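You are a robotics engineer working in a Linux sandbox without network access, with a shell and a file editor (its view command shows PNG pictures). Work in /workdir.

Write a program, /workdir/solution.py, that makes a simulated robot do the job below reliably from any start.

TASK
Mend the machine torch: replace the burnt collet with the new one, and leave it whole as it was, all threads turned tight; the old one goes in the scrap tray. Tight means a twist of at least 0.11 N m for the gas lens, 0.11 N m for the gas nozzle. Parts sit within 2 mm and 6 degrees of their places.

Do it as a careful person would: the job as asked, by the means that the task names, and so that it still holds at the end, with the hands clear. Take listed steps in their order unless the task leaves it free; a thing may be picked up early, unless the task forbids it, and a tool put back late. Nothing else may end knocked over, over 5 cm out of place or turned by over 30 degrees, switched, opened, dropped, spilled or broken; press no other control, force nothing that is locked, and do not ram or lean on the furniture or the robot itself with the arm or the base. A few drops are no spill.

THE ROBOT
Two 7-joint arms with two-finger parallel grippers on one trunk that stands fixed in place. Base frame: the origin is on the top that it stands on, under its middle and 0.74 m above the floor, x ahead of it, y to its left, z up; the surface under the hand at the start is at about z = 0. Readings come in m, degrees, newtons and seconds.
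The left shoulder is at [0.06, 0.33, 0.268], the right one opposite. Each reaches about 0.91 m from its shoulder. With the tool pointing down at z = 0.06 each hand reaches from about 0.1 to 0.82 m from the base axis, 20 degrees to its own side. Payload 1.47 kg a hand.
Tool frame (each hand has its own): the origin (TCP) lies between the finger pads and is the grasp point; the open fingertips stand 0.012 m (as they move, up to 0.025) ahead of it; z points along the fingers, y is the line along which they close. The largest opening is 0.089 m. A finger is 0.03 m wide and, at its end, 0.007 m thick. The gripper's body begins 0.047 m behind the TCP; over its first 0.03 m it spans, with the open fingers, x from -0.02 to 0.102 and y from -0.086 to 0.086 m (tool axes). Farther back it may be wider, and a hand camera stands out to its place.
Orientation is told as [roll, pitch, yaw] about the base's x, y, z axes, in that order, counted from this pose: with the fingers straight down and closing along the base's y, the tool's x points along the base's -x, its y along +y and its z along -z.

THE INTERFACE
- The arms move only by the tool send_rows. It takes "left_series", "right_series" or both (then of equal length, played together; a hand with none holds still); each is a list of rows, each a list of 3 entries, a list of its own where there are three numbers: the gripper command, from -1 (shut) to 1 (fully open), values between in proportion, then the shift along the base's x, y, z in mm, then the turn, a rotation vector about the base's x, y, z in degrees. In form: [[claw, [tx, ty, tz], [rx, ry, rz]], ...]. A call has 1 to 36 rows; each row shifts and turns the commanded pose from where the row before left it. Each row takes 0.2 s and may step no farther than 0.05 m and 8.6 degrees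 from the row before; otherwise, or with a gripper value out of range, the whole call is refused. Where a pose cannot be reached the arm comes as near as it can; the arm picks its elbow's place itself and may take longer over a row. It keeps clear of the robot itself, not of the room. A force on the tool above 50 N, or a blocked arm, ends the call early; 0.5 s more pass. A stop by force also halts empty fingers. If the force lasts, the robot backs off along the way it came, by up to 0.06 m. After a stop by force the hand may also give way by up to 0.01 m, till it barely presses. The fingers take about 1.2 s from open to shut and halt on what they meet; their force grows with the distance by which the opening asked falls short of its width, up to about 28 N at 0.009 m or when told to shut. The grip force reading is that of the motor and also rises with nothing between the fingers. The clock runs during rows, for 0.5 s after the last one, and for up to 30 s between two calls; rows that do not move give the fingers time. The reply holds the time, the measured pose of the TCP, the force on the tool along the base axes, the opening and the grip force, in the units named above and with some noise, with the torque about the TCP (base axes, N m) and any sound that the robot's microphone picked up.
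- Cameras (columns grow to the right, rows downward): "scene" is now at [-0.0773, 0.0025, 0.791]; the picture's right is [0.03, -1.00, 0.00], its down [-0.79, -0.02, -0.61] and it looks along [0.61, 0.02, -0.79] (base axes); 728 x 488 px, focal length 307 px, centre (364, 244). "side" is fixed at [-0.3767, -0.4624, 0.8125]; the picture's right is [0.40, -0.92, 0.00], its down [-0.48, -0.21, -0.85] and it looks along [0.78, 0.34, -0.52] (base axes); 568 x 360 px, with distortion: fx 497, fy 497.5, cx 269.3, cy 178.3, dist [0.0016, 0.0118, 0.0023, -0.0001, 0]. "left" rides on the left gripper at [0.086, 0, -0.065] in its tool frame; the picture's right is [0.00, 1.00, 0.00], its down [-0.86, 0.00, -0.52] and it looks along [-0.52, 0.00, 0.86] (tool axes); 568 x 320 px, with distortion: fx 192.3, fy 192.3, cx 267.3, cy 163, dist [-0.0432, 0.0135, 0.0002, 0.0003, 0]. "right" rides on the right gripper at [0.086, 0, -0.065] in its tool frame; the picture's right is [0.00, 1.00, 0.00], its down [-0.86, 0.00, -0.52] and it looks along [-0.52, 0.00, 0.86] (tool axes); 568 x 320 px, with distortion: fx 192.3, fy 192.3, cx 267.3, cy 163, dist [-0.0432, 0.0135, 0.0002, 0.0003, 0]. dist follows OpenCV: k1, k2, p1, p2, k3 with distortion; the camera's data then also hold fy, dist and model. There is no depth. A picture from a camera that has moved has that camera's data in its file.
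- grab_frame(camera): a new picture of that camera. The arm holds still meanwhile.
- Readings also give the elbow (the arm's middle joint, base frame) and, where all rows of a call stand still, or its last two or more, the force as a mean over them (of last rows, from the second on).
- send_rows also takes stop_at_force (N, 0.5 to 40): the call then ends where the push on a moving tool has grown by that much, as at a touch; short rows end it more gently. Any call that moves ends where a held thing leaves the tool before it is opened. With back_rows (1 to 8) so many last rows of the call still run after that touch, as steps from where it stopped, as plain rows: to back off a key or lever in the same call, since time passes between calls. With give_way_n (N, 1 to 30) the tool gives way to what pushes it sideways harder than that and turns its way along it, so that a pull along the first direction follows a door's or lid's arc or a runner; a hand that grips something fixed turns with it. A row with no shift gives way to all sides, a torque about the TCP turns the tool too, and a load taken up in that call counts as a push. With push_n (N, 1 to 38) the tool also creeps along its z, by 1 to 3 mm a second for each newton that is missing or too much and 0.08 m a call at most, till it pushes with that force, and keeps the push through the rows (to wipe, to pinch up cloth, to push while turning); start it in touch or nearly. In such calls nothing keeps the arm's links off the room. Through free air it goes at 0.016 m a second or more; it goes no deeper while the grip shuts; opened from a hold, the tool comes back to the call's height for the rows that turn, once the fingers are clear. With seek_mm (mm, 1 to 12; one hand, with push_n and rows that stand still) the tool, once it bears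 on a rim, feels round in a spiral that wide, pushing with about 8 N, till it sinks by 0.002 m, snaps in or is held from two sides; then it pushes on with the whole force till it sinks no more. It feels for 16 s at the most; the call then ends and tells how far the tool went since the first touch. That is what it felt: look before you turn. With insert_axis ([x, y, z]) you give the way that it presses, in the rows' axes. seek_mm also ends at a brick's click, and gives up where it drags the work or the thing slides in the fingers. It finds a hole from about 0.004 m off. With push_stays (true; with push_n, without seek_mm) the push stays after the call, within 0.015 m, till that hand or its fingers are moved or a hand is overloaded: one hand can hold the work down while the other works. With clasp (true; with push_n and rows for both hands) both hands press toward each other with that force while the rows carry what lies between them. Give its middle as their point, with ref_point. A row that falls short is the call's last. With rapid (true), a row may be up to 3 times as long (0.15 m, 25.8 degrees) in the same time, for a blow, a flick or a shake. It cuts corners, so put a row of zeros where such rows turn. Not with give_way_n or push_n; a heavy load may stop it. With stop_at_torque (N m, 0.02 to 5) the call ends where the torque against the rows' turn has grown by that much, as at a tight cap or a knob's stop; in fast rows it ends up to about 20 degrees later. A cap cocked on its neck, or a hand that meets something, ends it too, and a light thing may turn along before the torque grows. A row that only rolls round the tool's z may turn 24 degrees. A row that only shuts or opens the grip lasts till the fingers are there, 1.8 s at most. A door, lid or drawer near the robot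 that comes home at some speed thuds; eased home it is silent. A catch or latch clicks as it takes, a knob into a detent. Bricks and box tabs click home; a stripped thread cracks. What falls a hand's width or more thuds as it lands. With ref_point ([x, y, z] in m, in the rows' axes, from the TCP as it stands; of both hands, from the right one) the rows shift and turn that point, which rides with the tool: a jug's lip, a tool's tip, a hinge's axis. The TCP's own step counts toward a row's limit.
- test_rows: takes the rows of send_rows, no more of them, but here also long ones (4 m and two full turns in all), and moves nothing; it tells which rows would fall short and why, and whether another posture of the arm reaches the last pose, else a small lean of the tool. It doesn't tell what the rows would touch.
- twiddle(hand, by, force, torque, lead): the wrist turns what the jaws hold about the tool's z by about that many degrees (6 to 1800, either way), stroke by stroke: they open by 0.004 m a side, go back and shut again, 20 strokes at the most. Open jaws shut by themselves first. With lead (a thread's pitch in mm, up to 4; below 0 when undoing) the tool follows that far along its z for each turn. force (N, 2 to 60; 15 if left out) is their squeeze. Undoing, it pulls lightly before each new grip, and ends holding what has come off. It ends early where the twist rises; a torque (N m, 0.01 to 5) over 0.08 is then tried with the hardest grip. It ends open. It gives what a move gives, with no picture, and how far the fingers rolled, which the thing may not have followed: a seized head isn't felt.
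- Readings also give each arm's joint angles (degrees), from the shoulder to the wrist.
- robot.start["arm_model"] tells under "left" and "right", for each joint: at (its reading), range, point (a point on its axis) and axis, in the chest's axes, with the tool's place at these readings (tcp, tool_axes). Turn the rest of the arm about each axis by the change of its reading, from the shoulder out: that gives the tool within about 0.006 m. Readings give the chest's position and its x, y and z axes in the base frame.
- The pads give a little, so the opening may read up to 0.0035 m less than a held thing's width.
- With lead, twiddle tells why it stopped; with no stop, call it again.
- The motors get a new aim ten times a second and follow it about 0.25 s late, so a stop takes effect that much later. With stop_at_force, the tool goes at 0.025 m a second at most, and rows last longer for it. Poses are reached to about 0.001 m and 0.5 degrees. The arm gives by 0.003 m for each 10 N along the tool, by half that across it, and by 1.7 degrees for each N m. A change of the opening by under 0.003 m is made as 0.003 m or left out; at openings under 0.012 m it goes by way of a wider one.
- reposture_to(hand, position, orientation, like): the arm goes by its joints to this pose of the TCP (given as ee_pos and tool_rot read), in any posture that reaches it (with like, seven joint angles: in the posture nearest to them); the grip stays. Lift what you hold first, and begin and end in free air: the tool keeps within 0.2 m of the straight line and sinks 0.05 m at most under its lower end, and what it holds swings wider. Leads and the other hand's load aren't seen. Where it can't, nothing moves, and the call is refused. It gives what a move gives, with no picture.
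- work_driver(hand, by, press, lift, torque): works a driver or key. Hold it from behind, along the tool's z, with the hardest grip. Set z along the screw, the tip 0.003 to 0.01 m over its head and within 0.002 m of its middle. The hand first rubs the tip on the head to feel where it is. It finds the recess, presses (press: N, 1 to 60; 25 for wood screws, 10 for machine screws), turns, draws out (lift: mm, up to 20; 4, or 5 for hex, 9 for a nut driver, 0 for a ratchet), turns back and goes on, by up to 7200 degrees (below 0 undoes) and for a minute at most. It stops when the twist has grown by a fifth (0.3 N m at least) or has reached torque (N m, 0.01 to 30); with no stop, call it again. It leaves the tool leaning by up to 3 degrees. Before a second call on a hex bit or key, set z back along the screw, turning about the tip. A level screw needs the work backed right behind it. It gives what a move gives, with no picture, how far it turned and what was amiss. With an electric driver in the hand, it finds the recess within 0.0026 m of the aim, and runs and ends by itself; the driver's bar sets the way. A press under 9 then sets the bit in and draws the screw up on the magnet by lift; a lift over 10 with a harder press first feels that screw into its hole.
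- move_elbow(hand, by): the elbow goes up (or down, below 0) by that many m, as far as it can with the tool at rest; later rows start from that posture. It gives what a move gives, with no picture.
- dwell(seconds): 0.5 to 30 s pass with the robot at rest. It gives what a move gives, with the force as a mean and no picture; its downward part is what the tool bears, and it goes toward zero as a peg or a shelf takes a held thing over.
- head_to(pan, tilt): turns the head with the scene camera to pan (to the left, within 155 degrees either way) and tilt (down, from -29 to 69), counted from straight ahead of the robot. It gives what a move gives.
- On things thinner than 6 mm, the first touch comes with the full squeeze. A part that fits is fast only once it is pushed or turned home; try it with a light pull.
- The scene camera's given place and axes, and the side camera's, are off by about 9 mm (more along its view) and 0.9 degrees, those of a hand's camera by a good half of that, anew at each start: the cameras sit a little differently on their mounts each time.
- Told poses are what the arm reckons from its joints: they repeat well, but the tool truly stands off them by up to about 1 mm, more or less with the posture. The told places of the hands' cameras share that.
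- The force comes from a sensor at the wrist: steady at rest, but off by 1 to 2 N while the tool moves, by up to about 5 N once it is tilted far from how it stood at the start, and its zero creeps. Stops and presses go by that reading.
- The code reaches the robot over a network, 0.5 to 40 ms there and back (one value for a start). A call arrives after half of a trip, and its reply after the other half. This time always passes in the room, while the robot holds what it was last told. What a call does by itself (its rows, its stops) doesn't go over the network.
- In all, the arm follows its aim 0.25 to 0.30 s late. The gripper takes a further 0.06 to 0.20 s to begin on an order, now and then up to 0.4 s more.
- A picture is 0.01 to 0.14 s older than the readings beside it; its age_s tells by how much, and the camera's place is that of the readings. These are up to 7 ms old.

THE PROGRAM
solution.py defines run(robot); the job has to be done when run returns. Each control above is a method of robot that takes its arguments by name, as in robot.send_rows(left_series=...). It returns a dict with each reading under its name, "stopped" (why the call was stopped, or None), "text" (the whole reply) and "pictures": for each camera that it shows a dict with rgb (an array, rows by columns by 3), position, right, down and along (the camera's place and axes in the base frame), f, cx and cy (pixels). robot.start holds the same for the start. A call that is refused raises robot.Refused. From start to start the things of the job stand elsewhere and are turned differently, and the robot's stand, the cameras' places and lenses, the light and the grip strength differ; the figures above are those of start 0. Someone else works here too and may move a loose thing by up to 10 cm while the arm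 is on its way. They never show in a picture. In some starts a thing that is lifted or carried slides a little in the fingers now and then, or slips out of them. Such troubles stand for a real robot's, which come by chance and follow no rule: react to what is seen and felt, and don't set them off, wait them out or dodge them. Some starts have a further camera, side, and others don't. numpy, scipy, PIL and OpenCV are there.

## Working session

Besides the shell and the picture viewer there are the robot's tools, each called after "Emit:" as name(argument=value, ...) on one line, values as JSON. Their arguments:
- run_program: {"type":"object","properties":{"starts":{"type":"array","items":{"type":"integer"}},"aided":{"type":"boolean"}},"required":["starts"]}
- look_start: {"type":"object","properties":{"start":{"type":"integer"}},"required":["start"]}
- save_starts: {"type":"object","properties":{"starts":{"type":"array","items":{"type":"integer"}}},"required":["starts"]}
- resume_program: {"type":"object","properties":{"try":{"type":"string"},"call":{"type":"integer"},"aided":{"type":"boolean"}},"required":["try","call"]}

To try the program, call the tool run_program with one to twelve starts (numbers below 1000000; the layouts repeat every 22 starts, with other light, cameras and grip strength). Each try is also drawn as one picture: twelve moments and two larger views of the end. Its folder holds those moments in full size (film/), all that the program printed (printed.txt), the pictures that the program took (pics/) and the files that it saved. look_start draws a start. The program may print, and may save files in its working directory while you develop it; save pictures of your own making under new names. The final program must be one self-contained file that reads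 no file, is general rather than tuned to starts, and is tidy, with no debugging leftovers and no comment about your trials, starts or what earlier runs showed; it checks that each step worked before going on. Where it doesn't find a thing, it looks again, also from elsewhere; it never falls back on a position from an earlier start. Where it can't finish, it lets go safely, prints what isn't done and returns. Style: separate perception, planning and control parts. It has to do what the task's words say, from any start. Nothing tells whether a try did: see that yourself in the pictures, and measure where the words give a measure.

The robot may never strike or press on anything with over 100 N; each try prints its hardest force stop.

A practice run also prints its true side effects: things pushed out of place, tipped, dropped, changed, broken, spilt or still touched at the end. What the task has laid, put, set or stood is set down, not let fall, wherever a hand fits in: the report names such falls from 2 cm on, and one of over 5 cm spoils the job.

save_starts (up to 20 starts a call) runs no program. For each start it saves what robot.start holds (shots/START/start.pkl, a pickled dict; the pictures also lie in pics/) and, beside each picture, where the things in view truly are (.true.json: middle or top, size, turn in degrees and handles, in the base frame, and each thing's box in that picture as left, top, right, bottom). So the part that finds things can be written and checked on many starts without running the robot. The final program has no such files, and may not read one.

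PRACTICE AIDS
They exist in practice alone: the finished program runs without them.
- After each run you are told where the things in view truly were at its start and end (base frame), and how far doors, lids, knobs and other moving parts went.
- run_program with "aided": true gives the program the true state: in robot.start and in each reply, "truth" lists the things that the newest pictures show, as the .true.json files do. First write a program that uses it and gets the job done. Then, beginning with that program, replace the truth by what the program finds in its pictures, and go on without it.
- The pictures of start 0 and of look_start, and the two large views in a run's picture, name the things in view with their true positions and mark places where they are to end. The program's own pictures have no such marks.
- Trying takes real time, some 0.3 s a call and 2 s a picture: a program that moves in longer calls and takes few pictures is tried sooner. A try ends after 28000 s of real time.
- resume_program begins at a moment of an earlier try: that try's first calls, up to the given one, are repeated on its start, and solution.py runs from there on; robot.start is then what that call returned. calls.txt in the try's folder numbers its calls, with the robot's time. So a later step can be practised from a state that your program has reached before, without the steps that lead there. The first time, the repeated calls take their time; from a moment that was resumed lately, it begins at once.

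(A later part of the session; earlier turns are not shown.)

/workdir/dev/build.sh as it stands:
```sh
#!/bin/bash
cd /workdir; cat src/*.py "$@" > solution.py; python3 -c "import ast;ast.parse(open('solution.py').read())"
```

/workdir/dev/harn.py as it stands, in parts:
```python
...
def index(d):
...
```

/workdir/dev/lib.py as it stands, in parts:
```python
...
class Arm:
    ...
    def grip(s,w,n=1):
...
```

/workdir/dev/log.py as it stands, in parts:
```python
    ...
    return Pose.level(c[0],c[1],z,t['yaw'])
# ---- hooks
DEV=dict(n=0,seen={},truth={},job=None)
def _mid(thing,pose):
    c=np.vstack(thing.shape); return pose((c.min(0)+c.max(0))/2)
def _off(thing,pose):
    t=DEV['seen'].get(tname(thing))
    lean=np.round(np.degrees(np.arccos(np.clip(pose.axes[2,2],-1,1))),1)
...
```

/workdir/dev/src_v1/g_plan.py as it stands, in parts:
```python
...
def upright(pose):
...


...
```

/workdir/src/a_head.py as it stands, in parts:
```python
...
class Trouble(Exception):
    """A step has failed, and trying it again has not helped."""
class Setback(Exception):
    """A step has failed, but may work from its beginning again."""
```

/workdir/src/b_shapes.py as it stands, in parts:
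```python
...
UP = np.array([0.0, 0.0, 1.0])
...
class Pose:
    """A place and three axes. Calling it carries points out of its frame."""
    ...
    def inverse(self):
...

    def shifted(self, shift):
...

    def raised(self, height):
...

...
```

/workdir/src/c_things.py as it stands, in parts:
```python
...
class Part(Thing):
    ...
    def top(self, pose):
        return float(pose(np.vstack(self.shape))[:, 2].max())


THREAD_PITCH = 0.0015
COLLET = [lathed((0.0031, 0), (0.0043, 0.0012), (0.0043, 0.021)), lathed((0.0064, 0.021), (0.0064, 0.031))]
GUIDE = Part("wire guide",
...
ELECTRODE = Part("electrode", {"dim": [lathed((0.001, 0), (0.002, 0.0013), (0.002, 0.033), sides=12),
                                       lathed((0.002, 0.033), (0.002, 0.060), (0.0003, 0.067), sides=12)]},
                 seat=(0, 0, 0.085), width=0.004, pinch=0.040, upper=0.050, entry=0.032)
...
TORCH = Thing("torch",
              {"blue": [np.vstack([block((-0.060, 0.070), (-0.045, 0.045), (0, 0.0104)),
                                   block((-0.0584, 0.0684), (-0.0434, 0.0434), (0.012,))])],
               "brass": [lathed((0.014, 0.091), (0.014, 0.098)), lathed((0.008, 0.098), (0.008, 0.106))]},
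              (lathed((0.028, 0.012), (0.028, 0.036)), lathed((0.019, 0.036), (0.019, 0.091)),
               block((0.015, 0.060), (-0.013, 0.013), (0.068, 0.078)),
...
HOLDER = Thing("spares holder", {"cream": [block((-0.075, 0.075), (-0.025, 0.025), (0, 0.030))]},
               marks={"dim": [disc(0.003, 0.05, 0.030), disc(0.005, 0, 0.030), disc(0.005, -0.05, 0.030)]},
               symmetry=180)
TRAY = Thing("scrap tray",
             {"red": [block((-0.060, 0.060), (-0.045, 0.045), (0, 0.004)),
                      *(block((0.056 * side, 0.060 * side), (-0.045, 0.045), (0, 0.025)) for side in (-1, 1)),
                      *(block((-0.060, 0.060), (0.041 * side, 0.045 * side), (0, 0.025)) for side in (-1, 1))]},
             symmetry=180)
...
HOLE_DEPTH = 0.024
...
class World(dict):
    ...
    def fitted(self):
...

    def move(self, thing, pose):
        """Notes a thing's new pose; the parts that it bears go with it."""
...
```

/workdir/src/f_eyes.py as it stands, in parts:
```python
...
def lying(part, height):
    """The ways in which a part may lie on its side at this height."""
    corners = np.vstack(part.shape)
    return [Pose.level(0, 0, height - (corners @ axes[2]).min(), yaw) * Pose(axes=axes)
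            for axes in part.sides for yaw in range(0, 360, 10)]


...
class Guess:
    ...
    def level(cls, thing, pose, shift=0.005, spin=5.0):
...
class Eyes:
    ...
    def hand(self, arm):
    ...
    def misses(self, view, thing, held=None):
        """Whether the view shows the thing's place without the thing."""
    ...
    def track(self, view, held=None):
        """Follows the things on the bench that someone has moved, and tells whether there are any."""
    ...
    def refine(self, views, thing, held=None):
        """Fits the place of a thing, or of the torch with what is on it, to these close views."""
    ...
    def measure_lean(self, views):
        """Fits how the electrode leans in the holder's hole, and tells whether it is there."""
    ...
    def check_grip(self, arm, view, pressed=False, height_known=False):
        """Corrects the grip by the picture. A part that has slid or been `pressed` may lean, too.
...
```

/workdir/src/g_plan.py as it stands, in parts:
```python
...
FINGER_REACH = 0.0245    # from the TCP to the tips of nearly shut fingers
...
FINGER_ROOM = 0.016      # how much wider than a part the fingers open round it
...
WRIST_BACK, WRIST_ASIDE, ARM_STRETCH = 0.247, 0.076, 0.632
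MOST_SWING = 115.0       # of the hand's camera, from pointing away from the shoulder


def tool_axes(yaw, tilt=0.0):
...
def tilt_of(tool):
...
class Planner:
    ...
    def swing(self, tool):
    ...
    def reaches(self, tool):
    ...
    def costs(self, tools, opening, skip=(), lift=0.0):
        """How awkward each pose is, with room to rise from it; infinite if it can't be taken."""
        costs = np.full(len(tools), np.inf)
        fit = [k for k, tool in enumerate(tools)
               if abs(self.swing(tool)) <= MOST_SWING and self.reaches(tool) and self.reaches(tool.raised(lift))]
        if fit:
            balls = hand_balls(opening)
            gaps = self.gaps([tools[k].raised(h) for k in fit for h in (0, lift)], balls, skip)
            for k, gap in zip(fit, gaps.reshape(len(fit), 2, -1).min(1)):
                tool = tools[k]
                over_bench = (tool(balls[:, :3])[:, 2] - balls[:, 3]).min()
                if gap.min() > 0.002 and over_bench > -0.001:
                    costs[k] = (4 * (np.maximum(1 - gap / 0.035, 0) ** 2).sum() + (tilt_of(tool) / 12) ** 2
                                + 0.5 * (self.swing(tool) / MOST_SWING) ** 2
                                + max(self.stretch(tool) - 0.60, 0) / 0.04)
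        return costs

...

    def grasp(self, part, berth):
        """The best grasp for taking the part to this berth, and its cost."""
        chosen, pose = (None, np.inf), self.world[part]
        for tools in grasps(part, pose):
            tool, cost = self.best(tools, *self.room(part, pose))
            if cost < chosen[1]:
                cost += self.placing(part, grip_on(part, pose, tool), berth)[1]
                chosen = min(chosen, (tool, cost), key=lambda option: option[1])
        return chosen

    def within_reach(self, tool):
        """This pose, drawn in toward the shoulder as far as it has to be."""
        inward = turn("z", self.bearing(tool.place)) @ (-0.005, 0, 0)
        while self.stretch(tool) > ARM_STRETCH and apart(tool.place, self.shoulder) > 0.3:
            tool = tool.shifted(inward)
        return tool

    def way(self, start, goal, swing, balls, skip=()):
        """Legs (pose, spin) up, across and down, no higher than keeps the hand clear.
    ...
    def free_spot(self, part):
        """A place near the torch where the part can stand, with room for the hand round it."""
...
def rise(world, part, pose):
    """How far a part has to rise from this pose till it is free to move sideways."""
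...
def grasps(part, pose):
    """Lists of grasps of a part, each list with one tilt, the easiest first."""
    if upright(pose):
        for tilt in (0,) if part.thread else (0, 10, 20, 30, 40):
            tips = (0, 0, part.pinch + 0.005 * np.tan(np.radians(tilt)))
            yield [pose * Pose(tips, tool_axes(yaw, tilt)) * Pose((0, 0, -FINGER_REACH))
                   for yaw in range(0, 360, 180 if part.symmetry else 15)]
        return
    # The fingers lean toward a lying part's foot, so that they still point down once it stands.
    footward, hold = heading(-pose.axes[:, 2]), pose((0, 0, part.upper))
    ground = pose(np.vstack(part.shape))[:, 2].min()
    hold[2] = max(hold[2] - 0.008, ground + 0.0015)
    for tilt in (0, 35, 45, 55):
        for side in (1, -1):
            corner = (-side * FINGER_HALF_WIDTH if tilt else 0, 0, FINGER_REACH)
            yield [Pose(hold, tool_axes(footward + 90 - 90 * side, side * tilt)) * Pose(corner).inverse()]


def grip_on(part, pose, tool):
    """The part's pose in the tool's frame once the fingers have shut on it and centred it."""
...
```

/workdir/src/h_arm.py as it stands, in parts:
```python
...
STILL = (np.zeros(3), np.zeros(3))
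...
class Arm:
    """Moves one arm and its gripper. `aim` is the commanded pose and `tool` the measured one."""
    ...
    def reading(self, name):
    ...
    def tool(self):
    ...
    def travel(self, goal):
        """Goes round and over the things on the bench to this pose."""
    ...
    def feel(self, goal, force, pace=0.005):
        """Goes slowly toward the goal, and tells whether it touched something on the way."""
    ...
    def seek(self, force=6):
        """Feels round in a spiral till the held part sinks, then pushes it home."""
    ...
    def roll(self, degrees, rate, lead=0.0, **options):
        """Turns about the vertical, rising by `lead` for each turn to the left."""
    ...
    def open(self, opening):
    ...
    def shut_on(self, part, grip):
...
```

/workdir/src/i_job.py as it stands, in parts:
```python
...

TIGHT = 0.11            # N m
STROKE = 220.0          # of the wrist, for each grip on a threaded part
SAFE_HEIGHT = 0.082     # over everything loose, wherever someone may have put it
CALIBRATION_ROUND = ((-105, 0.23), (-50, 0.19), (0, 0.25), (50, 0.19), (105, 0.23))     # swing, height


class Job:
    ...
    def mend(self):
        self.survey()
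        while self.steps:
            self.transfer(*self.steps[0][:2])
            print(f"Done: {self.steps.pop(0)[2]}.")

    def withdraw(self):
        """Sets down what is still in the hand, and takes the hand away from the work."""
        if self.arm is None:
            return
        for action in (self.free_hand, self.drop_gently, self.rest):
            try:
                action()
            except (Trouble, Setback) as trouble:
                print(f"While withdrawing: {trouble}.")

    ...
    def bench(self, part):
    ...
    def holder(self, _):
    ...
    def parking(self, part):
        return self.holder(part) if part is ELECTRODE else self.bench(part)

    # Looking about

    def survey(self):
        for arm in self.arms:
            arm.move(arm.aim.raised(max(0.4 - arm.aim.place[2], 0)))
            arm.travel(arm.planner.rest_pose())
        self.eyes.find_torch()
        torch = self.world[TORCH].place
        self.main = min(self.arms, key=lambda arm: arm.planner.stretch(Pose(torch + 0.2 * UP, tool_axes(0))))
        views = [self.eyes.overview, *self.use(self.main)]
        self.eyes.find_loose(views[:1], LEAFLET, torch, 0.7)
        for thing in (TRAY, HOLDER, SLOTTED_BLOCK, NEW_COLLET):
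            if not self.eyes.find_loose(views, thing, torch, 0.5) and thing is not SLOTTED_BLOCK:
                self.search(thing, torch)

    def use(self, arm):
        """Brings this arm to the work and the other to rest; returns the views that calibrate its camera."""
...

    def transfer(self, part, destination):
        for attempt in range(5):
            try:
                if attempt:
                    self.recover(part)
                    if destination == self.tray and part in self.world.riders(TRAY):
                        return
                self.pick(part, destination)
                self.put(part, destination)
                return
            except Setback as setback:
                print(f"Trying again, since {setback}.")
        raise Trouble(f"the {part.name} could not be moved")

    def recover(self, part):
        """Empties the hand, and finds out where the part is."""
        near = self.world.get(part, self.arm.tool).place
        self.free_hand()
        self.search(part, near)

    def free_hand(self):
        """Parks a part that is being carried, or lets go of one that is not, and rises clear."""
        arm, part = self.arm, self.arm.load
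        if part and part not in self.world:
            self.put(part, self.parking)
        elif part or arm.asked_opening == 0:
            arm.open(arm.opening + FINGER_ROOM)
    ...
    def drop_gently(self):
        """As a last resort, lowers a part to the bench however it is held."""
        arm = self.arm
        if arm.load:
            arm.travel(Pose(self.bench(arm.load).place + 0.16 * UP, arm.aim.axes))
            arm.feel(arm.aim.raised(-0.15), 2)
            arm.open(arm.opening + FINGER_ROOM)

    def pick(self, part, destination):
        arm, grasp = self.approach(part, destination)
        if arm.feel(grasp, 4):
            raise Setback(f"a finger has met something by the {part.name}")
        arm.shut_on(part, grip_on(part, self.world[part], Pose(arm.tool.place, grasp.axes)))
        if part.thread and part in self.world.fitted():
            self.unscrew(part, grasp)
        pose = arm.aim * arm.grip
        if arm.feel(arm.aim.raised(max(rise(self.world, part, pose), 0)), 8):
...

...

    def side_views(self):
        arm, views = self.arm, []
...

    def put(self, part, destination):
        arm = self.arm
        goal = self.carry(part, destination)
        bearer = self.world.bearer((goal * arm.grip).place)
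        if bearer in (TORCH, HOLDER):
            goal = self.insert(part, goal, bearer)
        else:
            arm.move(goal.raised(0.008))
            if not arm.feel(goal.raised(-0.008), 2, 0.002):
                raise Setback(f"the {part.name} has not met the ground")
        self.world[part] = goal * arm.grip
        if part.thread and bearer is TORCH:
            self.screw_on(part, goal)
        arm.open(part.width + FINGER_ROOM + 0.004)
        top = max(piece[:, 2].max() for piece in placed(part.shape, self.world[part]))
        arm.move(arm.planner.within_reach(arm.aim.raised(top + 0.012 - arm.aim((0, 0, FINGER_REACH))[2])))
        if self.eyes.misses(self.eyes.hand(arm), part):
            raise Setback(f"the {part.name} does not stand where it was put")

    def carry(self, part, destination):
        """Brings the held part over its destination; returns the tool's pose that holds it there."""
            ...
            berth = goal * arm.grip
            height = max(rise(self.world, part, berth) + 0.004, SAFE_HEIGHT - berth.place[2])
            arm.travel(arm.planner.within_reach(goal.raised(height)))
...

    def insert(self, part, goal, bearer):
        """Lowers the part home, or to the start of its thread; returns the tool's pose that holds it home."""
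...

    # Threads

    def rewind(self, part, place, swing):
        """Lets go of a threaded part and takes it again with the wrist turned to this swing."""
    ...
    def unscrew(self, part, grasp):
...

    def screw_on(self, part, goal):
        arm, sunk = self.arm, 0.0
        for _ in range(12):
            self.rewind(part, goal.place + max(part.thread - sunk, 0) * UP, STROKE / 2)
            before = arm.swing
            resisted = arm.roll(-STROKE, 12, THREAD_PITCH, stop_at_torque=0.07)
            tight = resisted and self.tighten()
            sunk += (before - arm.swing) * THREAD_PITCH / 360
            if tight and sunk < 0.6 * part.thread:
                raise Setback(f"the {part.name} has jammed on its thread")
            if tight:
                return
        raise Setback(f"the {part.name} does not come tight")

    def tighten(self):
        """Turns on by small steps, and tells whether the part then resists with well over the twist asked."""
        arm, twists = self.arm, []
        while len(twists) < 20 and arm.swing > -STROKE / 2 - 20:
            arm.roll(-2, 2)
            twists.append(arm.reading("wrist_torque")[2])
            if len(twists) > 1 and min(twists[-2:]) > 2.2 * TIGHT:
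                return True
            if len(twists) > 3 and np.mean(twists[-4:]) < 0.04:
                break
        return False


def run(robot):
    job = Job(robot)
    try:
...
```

```bash
cd /workdir; cp -r src dev/src_v2; python3 - <<'E'
import re
p='src/i_job.py'; s=open(p).read()
def rep(a,b,cnt=1):
    global s
    assert s.count(a)==cnt,(a,s.count(a))
    s=s.replace(a,b)
rep('''SAFE_HEIGHT = 0.082     # over everything loose, wherever someone may have put it
''','''SAFE_HEIGHT = 0.082     # over everything loose, wherever someone may have put it
SLIDE_ROOM = 0.018      # under a carried part, in case it slides down in the fingers
''')
rep('''        self.survey()
        while self.steps:''','''        try:
            self.survey()
        except Setback as setback:
            print(f"Looking about again, since {setback}.")
            self.survey()
        while self.steps:''')
rep('''            except (Trouble, Setback) as trouble:
                print(f"While''','''            except (Trouble, Setback, self.arm.robot.Refused) as trouble:
                print(f"While''')
rep('''        return self.holder(part) if part is ELECTRODE else self.bench(part)
''','''        return self.holder(part) if part is ELECTRODE else self.bench(part)

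    def set_aside(self, part, destination):
        """Whether a part that is to come off the torch has ended up where it may stay."""
        pose, bearer = self.world[part], self.world.bearer(self.world[part].place)
        return (destination != self.seat and bearer is self.world.bearer(destination(part).place)
                and (upright(pose) or bearer is TRAY))
''')
rep('''    def survey(self):
        for arm in self.arms:''','''    def survey(self):
        self.eyes.mounts.clear()
        for arm in self.arms:''')
a=s.index('    def transfer('); b=s.index('    def recover(')
s=s[:a]+'''    def transfer(self, part, destination):
        for attempt in range(7):
            try:
                if attempt:
                    self.recover(part)
                if not upright(self.world[part]) and not self.set_aside(part, destination):
                    self.stand_up(part)
                if not self.set_aside(part, destination):
                    self.shift(part, destination)
                return
            except Setback as setback:
                print(f"Trying again, since {setback}.")
        raise Trouble(f"the {part.name} could not be moved")

    def shift(self, part, destination):
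        self.pick(part, destination)
        self.put(part, destination)

    def stand_up(self, part):
        """Parks a fallen part. If no hand can stand it up as it lies, it is first laid down another way."""
        if not np.isfinite(self.choose(part, self.parking)[2]):
            berth = self.arm.planner.handy_lie(part, self.parking(part))
            self.shift(part, lambda _: berth)
        self.shift(part, self.parking)

'''+s[b:]
rep('''            arm.feel(arm.aim.raised(-0.15), 2)
            arm.open(arm.opening + FINGER_ROOM)
''','''            arm.feel(arm.aim.raised(-0.15), 2)
            arm.open(arm.opening + FINGER_ROOM)
            self.free_hand()
''')
a=s.index('    def pick('); b=s.index('    def side_views(')
s=s[:a]+'''    def choose(self, part, destination):
        """The arm and the grasp that suit best for taking the part to its destination, and their cost."""
        options = [(arm, *arm.planner.grasp(part, self.world[part], destination(part))) for arm in self.arms]
        return min(options, key=lambda option: option[2] + 3 * (option[0] is not self.main))

    def pick(self, part, destination):
        arm, grasp = self.approach(part, destination)
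        leeway = 0.0 if upright(self.world[part]) else 0.003    # beside a lying part the fingers may meet the ground
        if arm.feel(grasp.raised(-leeway), 4) and (not leeway or arm.tool.place[2] > grasp.place[2] + leeway):
            raise Setback(f"a finger has met something by the {part.name}")
        arm.shut_on(part, grip_on(part, self.world[part], Pose(arm.tool.place, grasp.axes)))
        if part.thread and part in self.world.fitted():
            self.unscrew(part, grasp)
        if arm.feel(arm.aim.raised(max(rise(self.world, part, arm.aim * arm.grip), 0)), 8):
            raise Setback(f"the {part.name} has stuck")
        del self.world[part]
        arm.move(arm.planner.within_reach(arm.aim.raised(SLIDE_ROOM)))

    def approach(self, part, destination):
        """Brings an open hand just over the part; returns the arm, and the grasp as the part is seen from there."""
        for _ in range(4):
            arm, grasp, cost = self.choose(part, destination)
            if not np.isfinite(cost):
                raise Trouble(f"no hand can take the {part.name} where it has to go")
            planned, socket = self.world[part], self.world.socket(self.world[part])
            top, tips = part.top(planned), grasp((0, 0, FINGER_REACH))[2]
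            self.use(arm)
            arm.open(part.width + FINGER_ROOM + 0.004)
            arm.travel(arm.planner.within_reach(grasp.raised(max(top + 0.012, SAFE_HEIGHT) - tips)))
            view = self.eyes.hand(arm)
            if not self.eyes.track(view):
                break
        else:
            raise Setback("things keep moving")
        seen = self.eyes.refine([view], socket or part)
        if part is ELECTRODE and socket is HOLDER:
            seen = self.eyes.measure_lean([view, *self.side_views()])
        if not seen or self.eyes.misses(view, part):
            raise Setback(f"the {part.name} is not where it was")
        grasp = self.world[part] * planned.inverse() * grasp
        arm.move(grasp.raised(top + 0.008 - tips))
        return arm, grasp

'''+s[b:]
a=s.index('    def put('); b=s.index('    def carry(')
s=s[:a]+'''    def put(self, part, destination):
        arm = self.arm
        goal = self.carry(part, destination)
        socket = self.world.socket(goal * arm.grip)
        if socket:
            goal = self.insert(part, goal, socket)
        elif arm.feel(goal.raised(0.008), 4) or not arm.feel(goal.raised(-0.010), 2, 0.002):
            raise Setback(f"the {part.name} has not met the ground where it should")
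        self.world[part] = goal * arm.grip
        if part.thread and socket:
            self.screw_on(part, goal)
        arm.open(arm.opening + FINGER_ROOM + 0.004)
        clear = part.top(self.world[part]) + 0.012 - arm.aim((0, 0, FINGER_REACH))[2]
        arm.move(arm.planner.within_reach(arm.aim.raised(clear)))
        if self.eyes.misses(self.eyes.hand(arm), part):
            raise Setback(f"the {part.name} is not where it was put")

'''+s[b:]
rep('height = max(rise(self.world, part, berth) + 0.004, SAFE_HEIGHT - berth.place[2])','height = max(rise(self.world, part, berth) + SLIDE_ROOM, SAFE_HEIGHT - berth.place[2])')
a=s.index('    def insert('); b=s.index('    # Threads')
s=s[:a]+'''    def insert(self, part, goal, socket):
        """Lowers the part home, or to the start of its thread; returns the tool's pose that holds it home."""
        arm, berth = self.arm, goal * self.arm.grip
        entry, on_rim = rise(self.world, part, berth), False
        for attempt in range(5):
            if attempt or socket is HOLDER:
                arm.move(goal.raised(entry + 0.004))
                view, before = self.eyes.hand(arm), self.world[socket]
                self.eyes.check_grip(arm, view, pressed=attempt > 0, height_known=on_rim)
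                self.eyes.refine([view], socket, {part: arm.tool * arm.grip})
                berth = self.world[socket] * before.inverse() * berth
                goal = berth * arm.grip.inverse()
            arm.move(goal.raised(entry + 0.008))
            if not arm.feel(goal.raised(part.thread - 0.010), 3, 0.004):
                arm.move(goal.raised(entry))
                raise Setback(f"the {part.name} has met nothing")
            if part is not ELECTRODE:
                arm.seek()
            short = arm.tool.place[2] - goal.place[2] - part.thread
            if short < 0.005:
                arm.grip = goal.raised(short).inverse() * berth
                return goal.raised(short)
            rim = HOLE_DEPTH if socket is HOLDER else part.entry
            on_rim = part is ELECTRODE and abs(short - rim) < 0.008
            if on_rim:
                arm.grip = arm.tool.inverse() * (arm.tool * arm.grip).raised(rim - short)
                goal = berth * arm.grip.inverse()
            arm.move(arm.aim.raised(max(goal.place[2] + entry - arm.aim.place[2], 0.003)))
        raise Setback(f"the {part.name} has not gone home")

'''+s[b:]
a=s.index('    def screw_on('); b=s.index('def run(')
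s=s[:a]+'''    def screw_on(self, part, goal):
        """Turns the part till it bears well over the twist asked; a smaller margin does if the fingers keep slipping."""
        arm, sunk, twists = self.arm, 0.0, []
        for _ in range(12):
            self.rewind(part, goal.place + max(part.thread - sunk, 0) * UP, STROKE / 2)
            before, near_seat = arm.swing, sunk > part.thread - 0.8 * THREAD_PITCH
            if arm.roll(-STROKE, 6.5 if near_seat else 12, THREAD_PITCH, stop_at_torque=0.07):
                twists.append(self.tighten())
            sunk += (before - arm.swing) * THREAD_PITCH / 360
            if max(twists, default=0) > (FIRM if len(twists) < 3 else 1.35 * TIGHT):
                if sunk < 0.6 * part.thread:
                    raise Setback(f"the {part.name} has jammed on its thread")
                return
        raise Setback(f"the {part.name} does not come tight")

    def tighten(self):
        """Turns on by small steps; returns the highest twist that the part has borne over two of them."""
        arm, twists, borne = self.arm, [], 0.0
        while borne <= FIRM and len(twists) < 20 and arm.swing > -STROKE / 2 - 20:
            arm.roll(-2, 2)
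            twists.append(arm.reading("wrist_torque")[2])
            if len(twists) > 1:
                borne = max(borne, min(twists[-2:]))
            if len(twists) > 3 and np.mean(twists[-4:]) < 0.04:
                break
        return borne


'''+s[b:]
rep('''TIGHT = 0.11            # N m
''','''TIGHT = 0.11            # N m
FIRM = 2.2 * TIGHT      # the twist aimed at
''')
open(p,'w').write(s)

p='src/g_plan.py'; s=open(p).read()
rep('''    def grasp(self, part, berth):
        """The best grasp for taking the part to this berth, and its cost."""
        chosen, pose = (None, np.inf), self.world[part]
''','''    def grasp(self, part, pose, berth):
        """The best grasp for taking the part from this pose to this berth, and its cost."""
        chosen = (None, np.inf)
''')
rep('''    def within_reach(self, tool):''','''    def handy_lie(self, part, berth):
        """A pose at a free spot in which to lay a lying part, so that it can be taken on to this berth."""
        pose, spot = self.world[part], self.free_spot(part)
        flat = pose.shifted(-np.array([*pose(part.middle)[:2], part.bottom(pose)]))
        return min((spot * Pose.level(0, 0, 0, yaw) * flat for yaw in range(0, 360, 30)),
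                   key=lambda lie: self.grasp(part, pose, lie)[1] + self.grasp(part, lie, berth)[1])

    def within_reach(self, tool):''')
rep('''        fit = [k for k, tool in enumerate(tools)
               if abs(self.swing(tool)) <= MOST_SWING and self.reaches(tool) and self.reaches(tool.raised(lift))]
''','''        fit = [k for k, tool in enumerate(tools) if tilt_of(tool) < MOST_TILT and abs(self.swing(tool)) <= MOST_SWING
               and self.reaches(tool) and self.reaches(tool.raised(lift))]
''')
rep('''MOST_SWING = 115.0       # of the hand's camera, from pointing away from the shoulder
''','''MOST_SWING = 115.0       # of the hand's camera, from pointing away from the shoulder
MOST_TILT = 65.0
''')
rep('''    ground = pose(np.vstack(part.shape))[:, 2].min()
    hold[2] = max(hold[2] - 0.008, ground + 0.0015)
''','''    hold[2] = max(hold[2] - 0.008, part.bottom(pose) + 0.0015)
''')
open(p,'w').write(s)
p='src/c_things.py'; s=open(p).read()
rep('''        return float(pose(np.vstack(self.shape))[:, 2].max())
''','''        return float(pose(np.vstack(self.shape))[:, 2].max())

    def bottom(self, pose):
        return float(pose(np.vstack(self.shape))[:, 2].min())
''')
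open(p,'w').write(s)
p='src/f_eyes.py'; s=open(p).read()
rep('''    corners = np.vstack(part.shape)
    return [Pose.level(0, 0, height - (corners @ axes[2]).min(), yaw) * Pose(axes=axes)
''','''    return [Pose.level(0, 0, height - part.bottom(Pose(axes=axes)), yaw) * Pose(axes=axes)
''')
open(p,'w').write(s)
E
dev/build.sh dev/log.py; cat runs/022_start399/printed.txt | grep -v "^      [lr] " | cut -c1-220 | head -70; ls runs/022_start399
```

```text
   v001 scene find_torch
   v002 scene find_torch
   * find_loose True leaflet at [ 0.7549  0.3023 -0.    ] yaw 4.0 lean 0.0 cpu 0.3
   * find_torch None torch at [ 0.6731 -0.0183  0.    ] yaw 0.0 lean 0.0 ERR [23.1  6.7] cpu 6.1
   v003 right use
   v004 right use
   v005 right use
   v006 right use
   v007 right use
   * calibrate True torch at [ 0.6502 -0.025   0.    ] yaw -0.2 lean 0.0 ERR [ 0.2 -0. ] cpu 9.8
   * find_loose True leaflet at [0.7307 0.2869 0.    ] yaw 3.5 lean 0.0 ERR [ 5.7  6.9 -0.5] tyaw 4.0 ttilt 0 cpu 0.4
   * find_loose True scrap tray at [ 0.4399  0.1006 -0.    ] yaw -0.6 lean 0.0 ERR [-0.1  0.6 -0.5] tyaw 0.0 ttilt 0 cpu 1.0
   * find_loose True spares holder at [ 0.4605 -0.0195  0.    ] yaw -0.1 lean 0.0 ERR [0.5 0.5 0. ] tyaw 0.0 ttilt 0 cpu 1.7
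   * find_loose True slotted block at [ 0.45   -0.1737 -0.    ] yaw 9.9 lean 0.0 ERR [-0.   1.3 -0.5] tyaw 9.0 ttilt 0 cpu 0.5
   * find_loose True new collet at [0.6093 0.0895 0.    ] yaw 0.0 lean 0.0 ERR [ 1.3 -0.5 -0.5] tyaw -17.0 ttilt 0 cpu 0.4
   v008 right approach
   * refine True torch at [ 0.6501 -0.0252  0.    ] yaw -0.2 lean 0.0 ERR [ 0.1 -0.2] cpu 0.2
   v009 right carry
   * check_grip None wire guide at [ 0.6495 -0.1444  0.0787] yaw 14.8 lean 3.3 ERR [ 0.5 -0.2 -0.1] tyaw 15.0 ttilt 4 cpu 0.2
   v010 right put
Done: take the wire guide off.
   v011 right approach
   * refine True torch at [ 0.6503 -0.0247  0.    ] yaw -0.6 lean 0.0 ERR [0.3 0.3] cpu 0.1
Trying again, since the gas nozzle has left the fingers.
   v012 right search
   v013 right search
   * find_anywhere True gas nozzle at [ 0.6503 -0.0247  0.091 ] yaw -0.6 lean 0.0 ERR [ 0.3  0.3 -4. ] tyaw 118.0 ttilt 0 cpu 0.0
   v014 right approach
   * refine True torch at [ 0.6496 -0.0252  0.    ] yaw -0.7 lean 0.0 ERR [-0.4 -0.2] cpu 0.1
   v015 right carry
   * check_grip None gas nozzle at [ 0.5477 -0.1438  0.0812] yaw -0.5 lean 0.1 ERR [1.6 1.2 0.2] tyaw 13.0 ttilt 0 cpu 0.1
   v016 right put
Done: unscrew the gas nozzle.
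   v017 right approach
   * refine True torch at [ 0.6503 -0.025   0.    ] yaw -0.4 lean 0.0 ERR [ 0.3 -0. ] cpu 0.1
   v018 right carry
   * check_grip None gas lens at [0.5507 0.0761 0.0823] yaw -30.1 lean 0.1 ERR [0.7 0.  0.3] tyaw -9.0 ttilt 0 cpu 0.1
   v019 right put
Done: unscrew the gas lens.
   v020 right approach
   * refine True torch at [ 0.6507 -0.0249  0.    ] yaw -0.3 lean 0.0 ERR [0.7 0.1] cpu 0.1
   v021 right carry
   * check_grip None electrode at [ 0.5099 -0.0197  0.0817] yaw -0.2 lean 0.2 ERR [1.  0.4 0.2] tyaw 0.0 ttilt 0 cpu 0.1
   * refine True spares holder at [ 0.461 -0.02   0.   ] yaw -0.2 lean 0.0 ERR [1. 0. 0.] tyaw 0.0 ttilt 0 cpu 0.1
   v022 right insert
   * check_grip None electrode at [ 0.5102 -0.0206  0.0422] yaw -0.2 lean 0.8 ERR [ 0.6  0.7 -0.3] tyaw 0.0 ttilt 0 cpu 0.1
   * refine True spares holder at [ 0.4603 -0.0203  0.    ] yaw -0.2 lean 0.0 ERR [ 0.3 -0.3  0. ] tyaw 0.0 ttilt 0 cpu 0.1
   v023 right put
Done: pull the electrode out.
   v024 right approach
   * refine True torch at [ 0.6504 -0.0248  0.    ] yaw -0.3 lean 0.0 ERR [0.4 0.2] cpu 0.1
   v025 right carry
   * check_grip None burnt collet at [0.4392 0.1007 0.0815] yaw 14.6 lean 0.5 ERR [ 0.2 -0.2  0. ] tyaw 23.0 ttilt 0 cpu 0.1
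   * refine True scrap tray at [ 0.4408  0.1005 -0.    ] yaw -0.0 lean 0.0 ERR [ 0.8  0.5 -0.5] tyaw 0.0 ttilt 0 cpu 0.1
   v026 right put
Done: put the burnt collet in the scrap tray.
   v027 right approach
   * refine True new collet at [0.6093 0.0896 0.    ] yaw 0.0 lean 0.0 ERR [ 1.3 -0.4 -0.5] tyaw -17.0 ttilt 0 cpu 0.0
   v028 right carry
   * check_grip None new collet at [ 0.6497 -0.0246  0.1163] yaw 14.7 lean 0.5 ERR [ 0.8  0.5 -0.2] tyaw -2.0 ttilt 0 cpu 0.1
   * refine True torch at [ 0.6506 -0.0248  0.    ] yaw -0.2 lean 0.0 ERR [0.6 0.2] cpu 0.1
   v029 right put
Done: fit the new collet.
   v030 right approach
   * refine True spares holder at [ 0.4602 -0.0197  0.    ] yaw -0.2 lean 0.0 ERR [0.2 0.3 0. ] tyaw 0.0 ttilt 0 cpu 0.1
   v031 right side_views
   v032 right side_views
   * measure_lean True electrode at [ 0.5096 -0.0206  0.006 ] yaw -0.2 lean 0.4 ERR [ 0.4  0.3 -0.5] tyaw 0.0 ttilt 0 cpu 0.1
   v033 right carry
   * check_grip None electrode at [ 0.6509 -0.0244  0.1281] yaw -0.1 lean 0.8 ERR [-0.4 -0.6 -0.4] tyaw 0.0 ttilt 0 cpu 0.1
calls.txt
film
film.png
pics
printed.txt
solution.py
v001.pkl
v002.pkl
v003.pkl
v004.pkl
v005.pkl
v006.pkl
v007.pkl
v008.pkl
v009.pkl
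v010.pkl
v011.pkl
v012.pkl
v013.pkl
v014.pkl
v015.pkl
v016.pkl
v017.pkl
v018.pkl
v019.pkl
v020.pkl
v021.pkl
v022.pkl
v023.pkl
v024.pkl
v025.pkl
v026.pkl
v027.pkl
v028.pkl
v029.pkl
v030.pkl
v031.pkl
v032.pkl
v033.pkl
v034.pkl
v035.pkl
v036.pkl
v037.pkl
v038.pkl
v039.pkl
v040.pkl
v041.pkl
v042.pkl
v043.pkl
v044.pkl
v045.pkl
v046.pkl
```

```bash
cd /workdir; python3 - <<'E'
p='dev/log.py'; s=open(p).read()
s=s.replace("# ---- hooks\n","""# ---- hooks
import builtins
def print(*a):
    with open('log.txt','a') as f: builtins.print(*a,file=f)
    if not str(a[0]).startswith((' ','Done')): builtins.print(*a)
""")
open(p,'w').write(s)
open('dev/drop.py','w').write('''
# ---- development only: let parts fall on the way, to practise the recovery
_carry=Job.carry
def carry(self,part,destination):
    if 'rng' not in DEV:
        DEV['rng']=np.random.default_rng(int(abs(self.world[TORCH].place[0]*1e7))%100000)
        DEV['plan']=set(DEV['rng'].choice(DROPS,NDROPS,replace=False).tolist()); print('plan',sorted(DEV['plan']))
    k=10-len(self.steps)
    if k in DEV['plan']: DEV['plan'].discard(k); DEV['drop']=True
    return _carry(self,part,destination)
Job.carry=carry
_send2=Arm.send
def send2(self,moves,**o):
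    if DEV.pop('drop',False):
        k=int(len(moves)*DEV['rng'].uniform(0.15,0.95)); part=self.load
        _send2(self,moves[:max(k,1)])
        self.load=None; self.asked_opening=self.opening+0.012
        print('DROP',part.name,(self.tool*self.grip).place)
        _send2(self,(moves[k:]+[STILL]*3)[:3]); self.asked_opening=0.0; _send2(self,[STILL])
        raise Setback(f"the {part.name} has left the fingers")
    return _send2(self,moves,**o)
Arm.send=send2
DROPS,NDROPS=list(range(10)),3
''')
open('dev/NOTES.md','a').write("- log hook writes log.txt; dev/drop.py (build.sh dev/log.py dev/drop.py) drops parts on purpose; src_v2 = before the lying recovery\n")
E
dev/build.sh dev/log.py
```

```text
(no output)
```

Emit:
run_program(starts=[415,401,413,399], aided=true)

```text
start 415: the program ran to its end; ended at 589 s after 305 calls; force stops 0; side effects: none; picture: runs/023_start415/film.png
truly, at the start (base frame, m): insulator ring middle [0.225, -0.1, 0.088], turned -90.0 degrees; new collet middle [0.351, 0.199, 0.016], turned -153.0 degrees; pointed tungsten electrode middle [0.225, -0.1, 0.118], turned -90.0 degrees; wire guide middle [0.225, -0.134, 0.12], turned -90.0 degrees; gas lens middle [0.225, -0.1, 0.112], turned -90.0 degrees; gas nozzle middle [0.225, -0.1, 0.118], turned -90.0 degrees; scrap top [0.35, 0.11, 0.004], turned -90.0 degrees; leaflet middle [0.538, -0.045, 0.133], turned -96.0 degrees; scrap tray middle [0.35, 0.11, 0.013], turned -90.0 degrees; spares holder middle [0.23, 0.09, 0.015], turned -90.0 degrees
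truly, at the end (base frame, m): insulator ring middle [0.225, -0.1, 0.088], turned -90.0 degrees; new collet middle [0.225, -0.1, 0.102], turned 176.0 degrees; wire guide middle [0.225, -0.134, 0.12], turned -90.0 degrees; gas nozzle middle [0.225, -0.1, 0.118], turned -97.0 degrees; burnt collet middle [0.35, 0.11, 0.02], turned -159.0 degrees; scrap top [0.35, 0.11, 0.004], turned -90.0 degrees

start 401: the program ran to its end; ended at 626 s after 307 calls; force stops 0; side effects: none; picture: runs/023_start401/film.png
truly, at the start (base frame, m): insulator ring middle [0.225, -0.1, 0.088], turned -90.0 degrees; new collet middle [0.104, -0.02, 0.016], turned -130.0 degrees; pointed tungsten electrode middle [0.225, -0.1, 0.118], turned -90.0 degrees; wire guide middle [0.225, -0.134, 0.12], turned -90.0 degrees; gas nozzle middle [0.225, -0.1, 0.118], turned -90.0 degrees; scrap top [0.35, 0.11, 0.004], turned -90.0 degrees; scrap tray middle [0.35, 0.11, 0.013], turned -90.0 degrees; spares holder middle [0.23, 0.09, 0.015], turned -90.0 degrees; leaflet middle [0.538, -0.236, 0.133], turned -93.0 degrees; slotted block middle [0.075, 0.1, 0.014], turned -81.0 degrees
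truly, at the end (base frame, m): insulator ring middle [0.225, -0.1, 0.088], turned -90.0 degrees; new collet middle [0.224, -0.1, 0.102], turned -45.0 degrees; wire guide middle [0.335, 0.164, 0.028], turned -145.0 degrees; gas nozzle middle [0.225, -0.1, 0.118], turned -97.0 degrees; burnt collet middle [0.349, 0.112, 0.02], turned -154.0 degrees; scrap top [0.348, 0.112, 0.004], turned -90.0 degrees
Trying again, since the wire guide has left the fingers.
Stopped, since the wire guide is nowhere to be seen. Not done: fit the wire guide.

start 413: the program ran to its end; ended at 611 s after 308 calls; force stops 0; side effects: none; picture: runs/023_start413/film.png
truly, at the start (base frame, m): insulator ring middle [0.513, 0.265, 0.088], turned 45.0 degrees; new collet middle [0.441, 0.057, 0.016], turned 124.0 degrees; wire guide middle [0.537, 0.289, 0.12], turned 45.0 degrees; gas nozzle middle [0.513, 0.265, 0.118], turned 45.0 degrees; scrap top [0.298, 0.193, 0.004], turned 33.0 degrees; leaflet middle [0.463, 0.548, 0.133], turned 35.0 degrees; spares holder middle [0.375, 0.134, 0.015], turned 45.0 degrees; scrap tray middle [0.298, 0.193, 0.013], turned 33.0 degrees; slotted block middle [0.477, 0.017, 0.014], turned 54.0 degrees
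truly, at the end (base frame, m): insulator ring middle [0.513, 0.265, 0.088], turned 45.0 degrees; new collet middle [0.513, 0.265, 0.102], turned 142.0 degrees; wire guide middle [0.536, 0.289, 0.12], turned 45.0 degrees; gas nozzle middle [0.513, 0.265, 0.118], turned 37.0 degrees; burnt collet middle [0.297, 0.193, 0.02], turned 7.0 degrees; scrap top [0.298, 0.193, 0.004], turned 33.0 degrees; leaflet middle [0.463, 0.548, 0.133], turned 35.0 degrees

start 399: the program ran to its end; ended at 611 s after 315 calls; force stops 0; side effects: none; picture: runs/023_start399/film.png
truly, at the start (base frame, m): insulator ring middle [0.65, -0.025, 0.088], turned 0.0 degrees; new collet middle [0.608, 0.09, 0.016], turned -17.0 degrees; wire guide middle [0.684, -0.025, 0.12], turned 0.0 degrees; gas nozzle middle [0.65, -0.025, 0.118], turned 0.0 degrees; scrap top [0.44, 0.1, 0.004], turned 0.0 degrees; slotted block middle [0.45, -0.175, 0.014], turned 9.0 degrees; spares holder middle [0.46, -0.02, 0.015], turned 0.0 degrees; scrap tray middle [0.44, 0.1, 0.013], turned 0.0 degrees
truly, at the end (base frame, m): new collet middle [0.65, -0.025, 0.102], turned 5.0 degrees; wire guide middle [0.737, -0.036, 0.035], turned 41.0 degrees; gas nozzle middle [0.65, -0.025, 0.118], turned 13.0 degrees; scrap top [0.44, 0.1, 0.004], turned 0.0 degrees
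Trying again, since the wire guide is not where it was put.
Trying again, since the arm has fallen short.
Trying again, since the arm has fallen short.
Trying again, since the arm has fallen short.
Trying again, since the arm has fallen short.
Trying again, since the arm has fallen short.
Trying again, since the arm has fallen short.
Stopped, since the wire guide could not be moved. Not done: fit the wire guide.
While withdrawing: the arm has fallen short.
```

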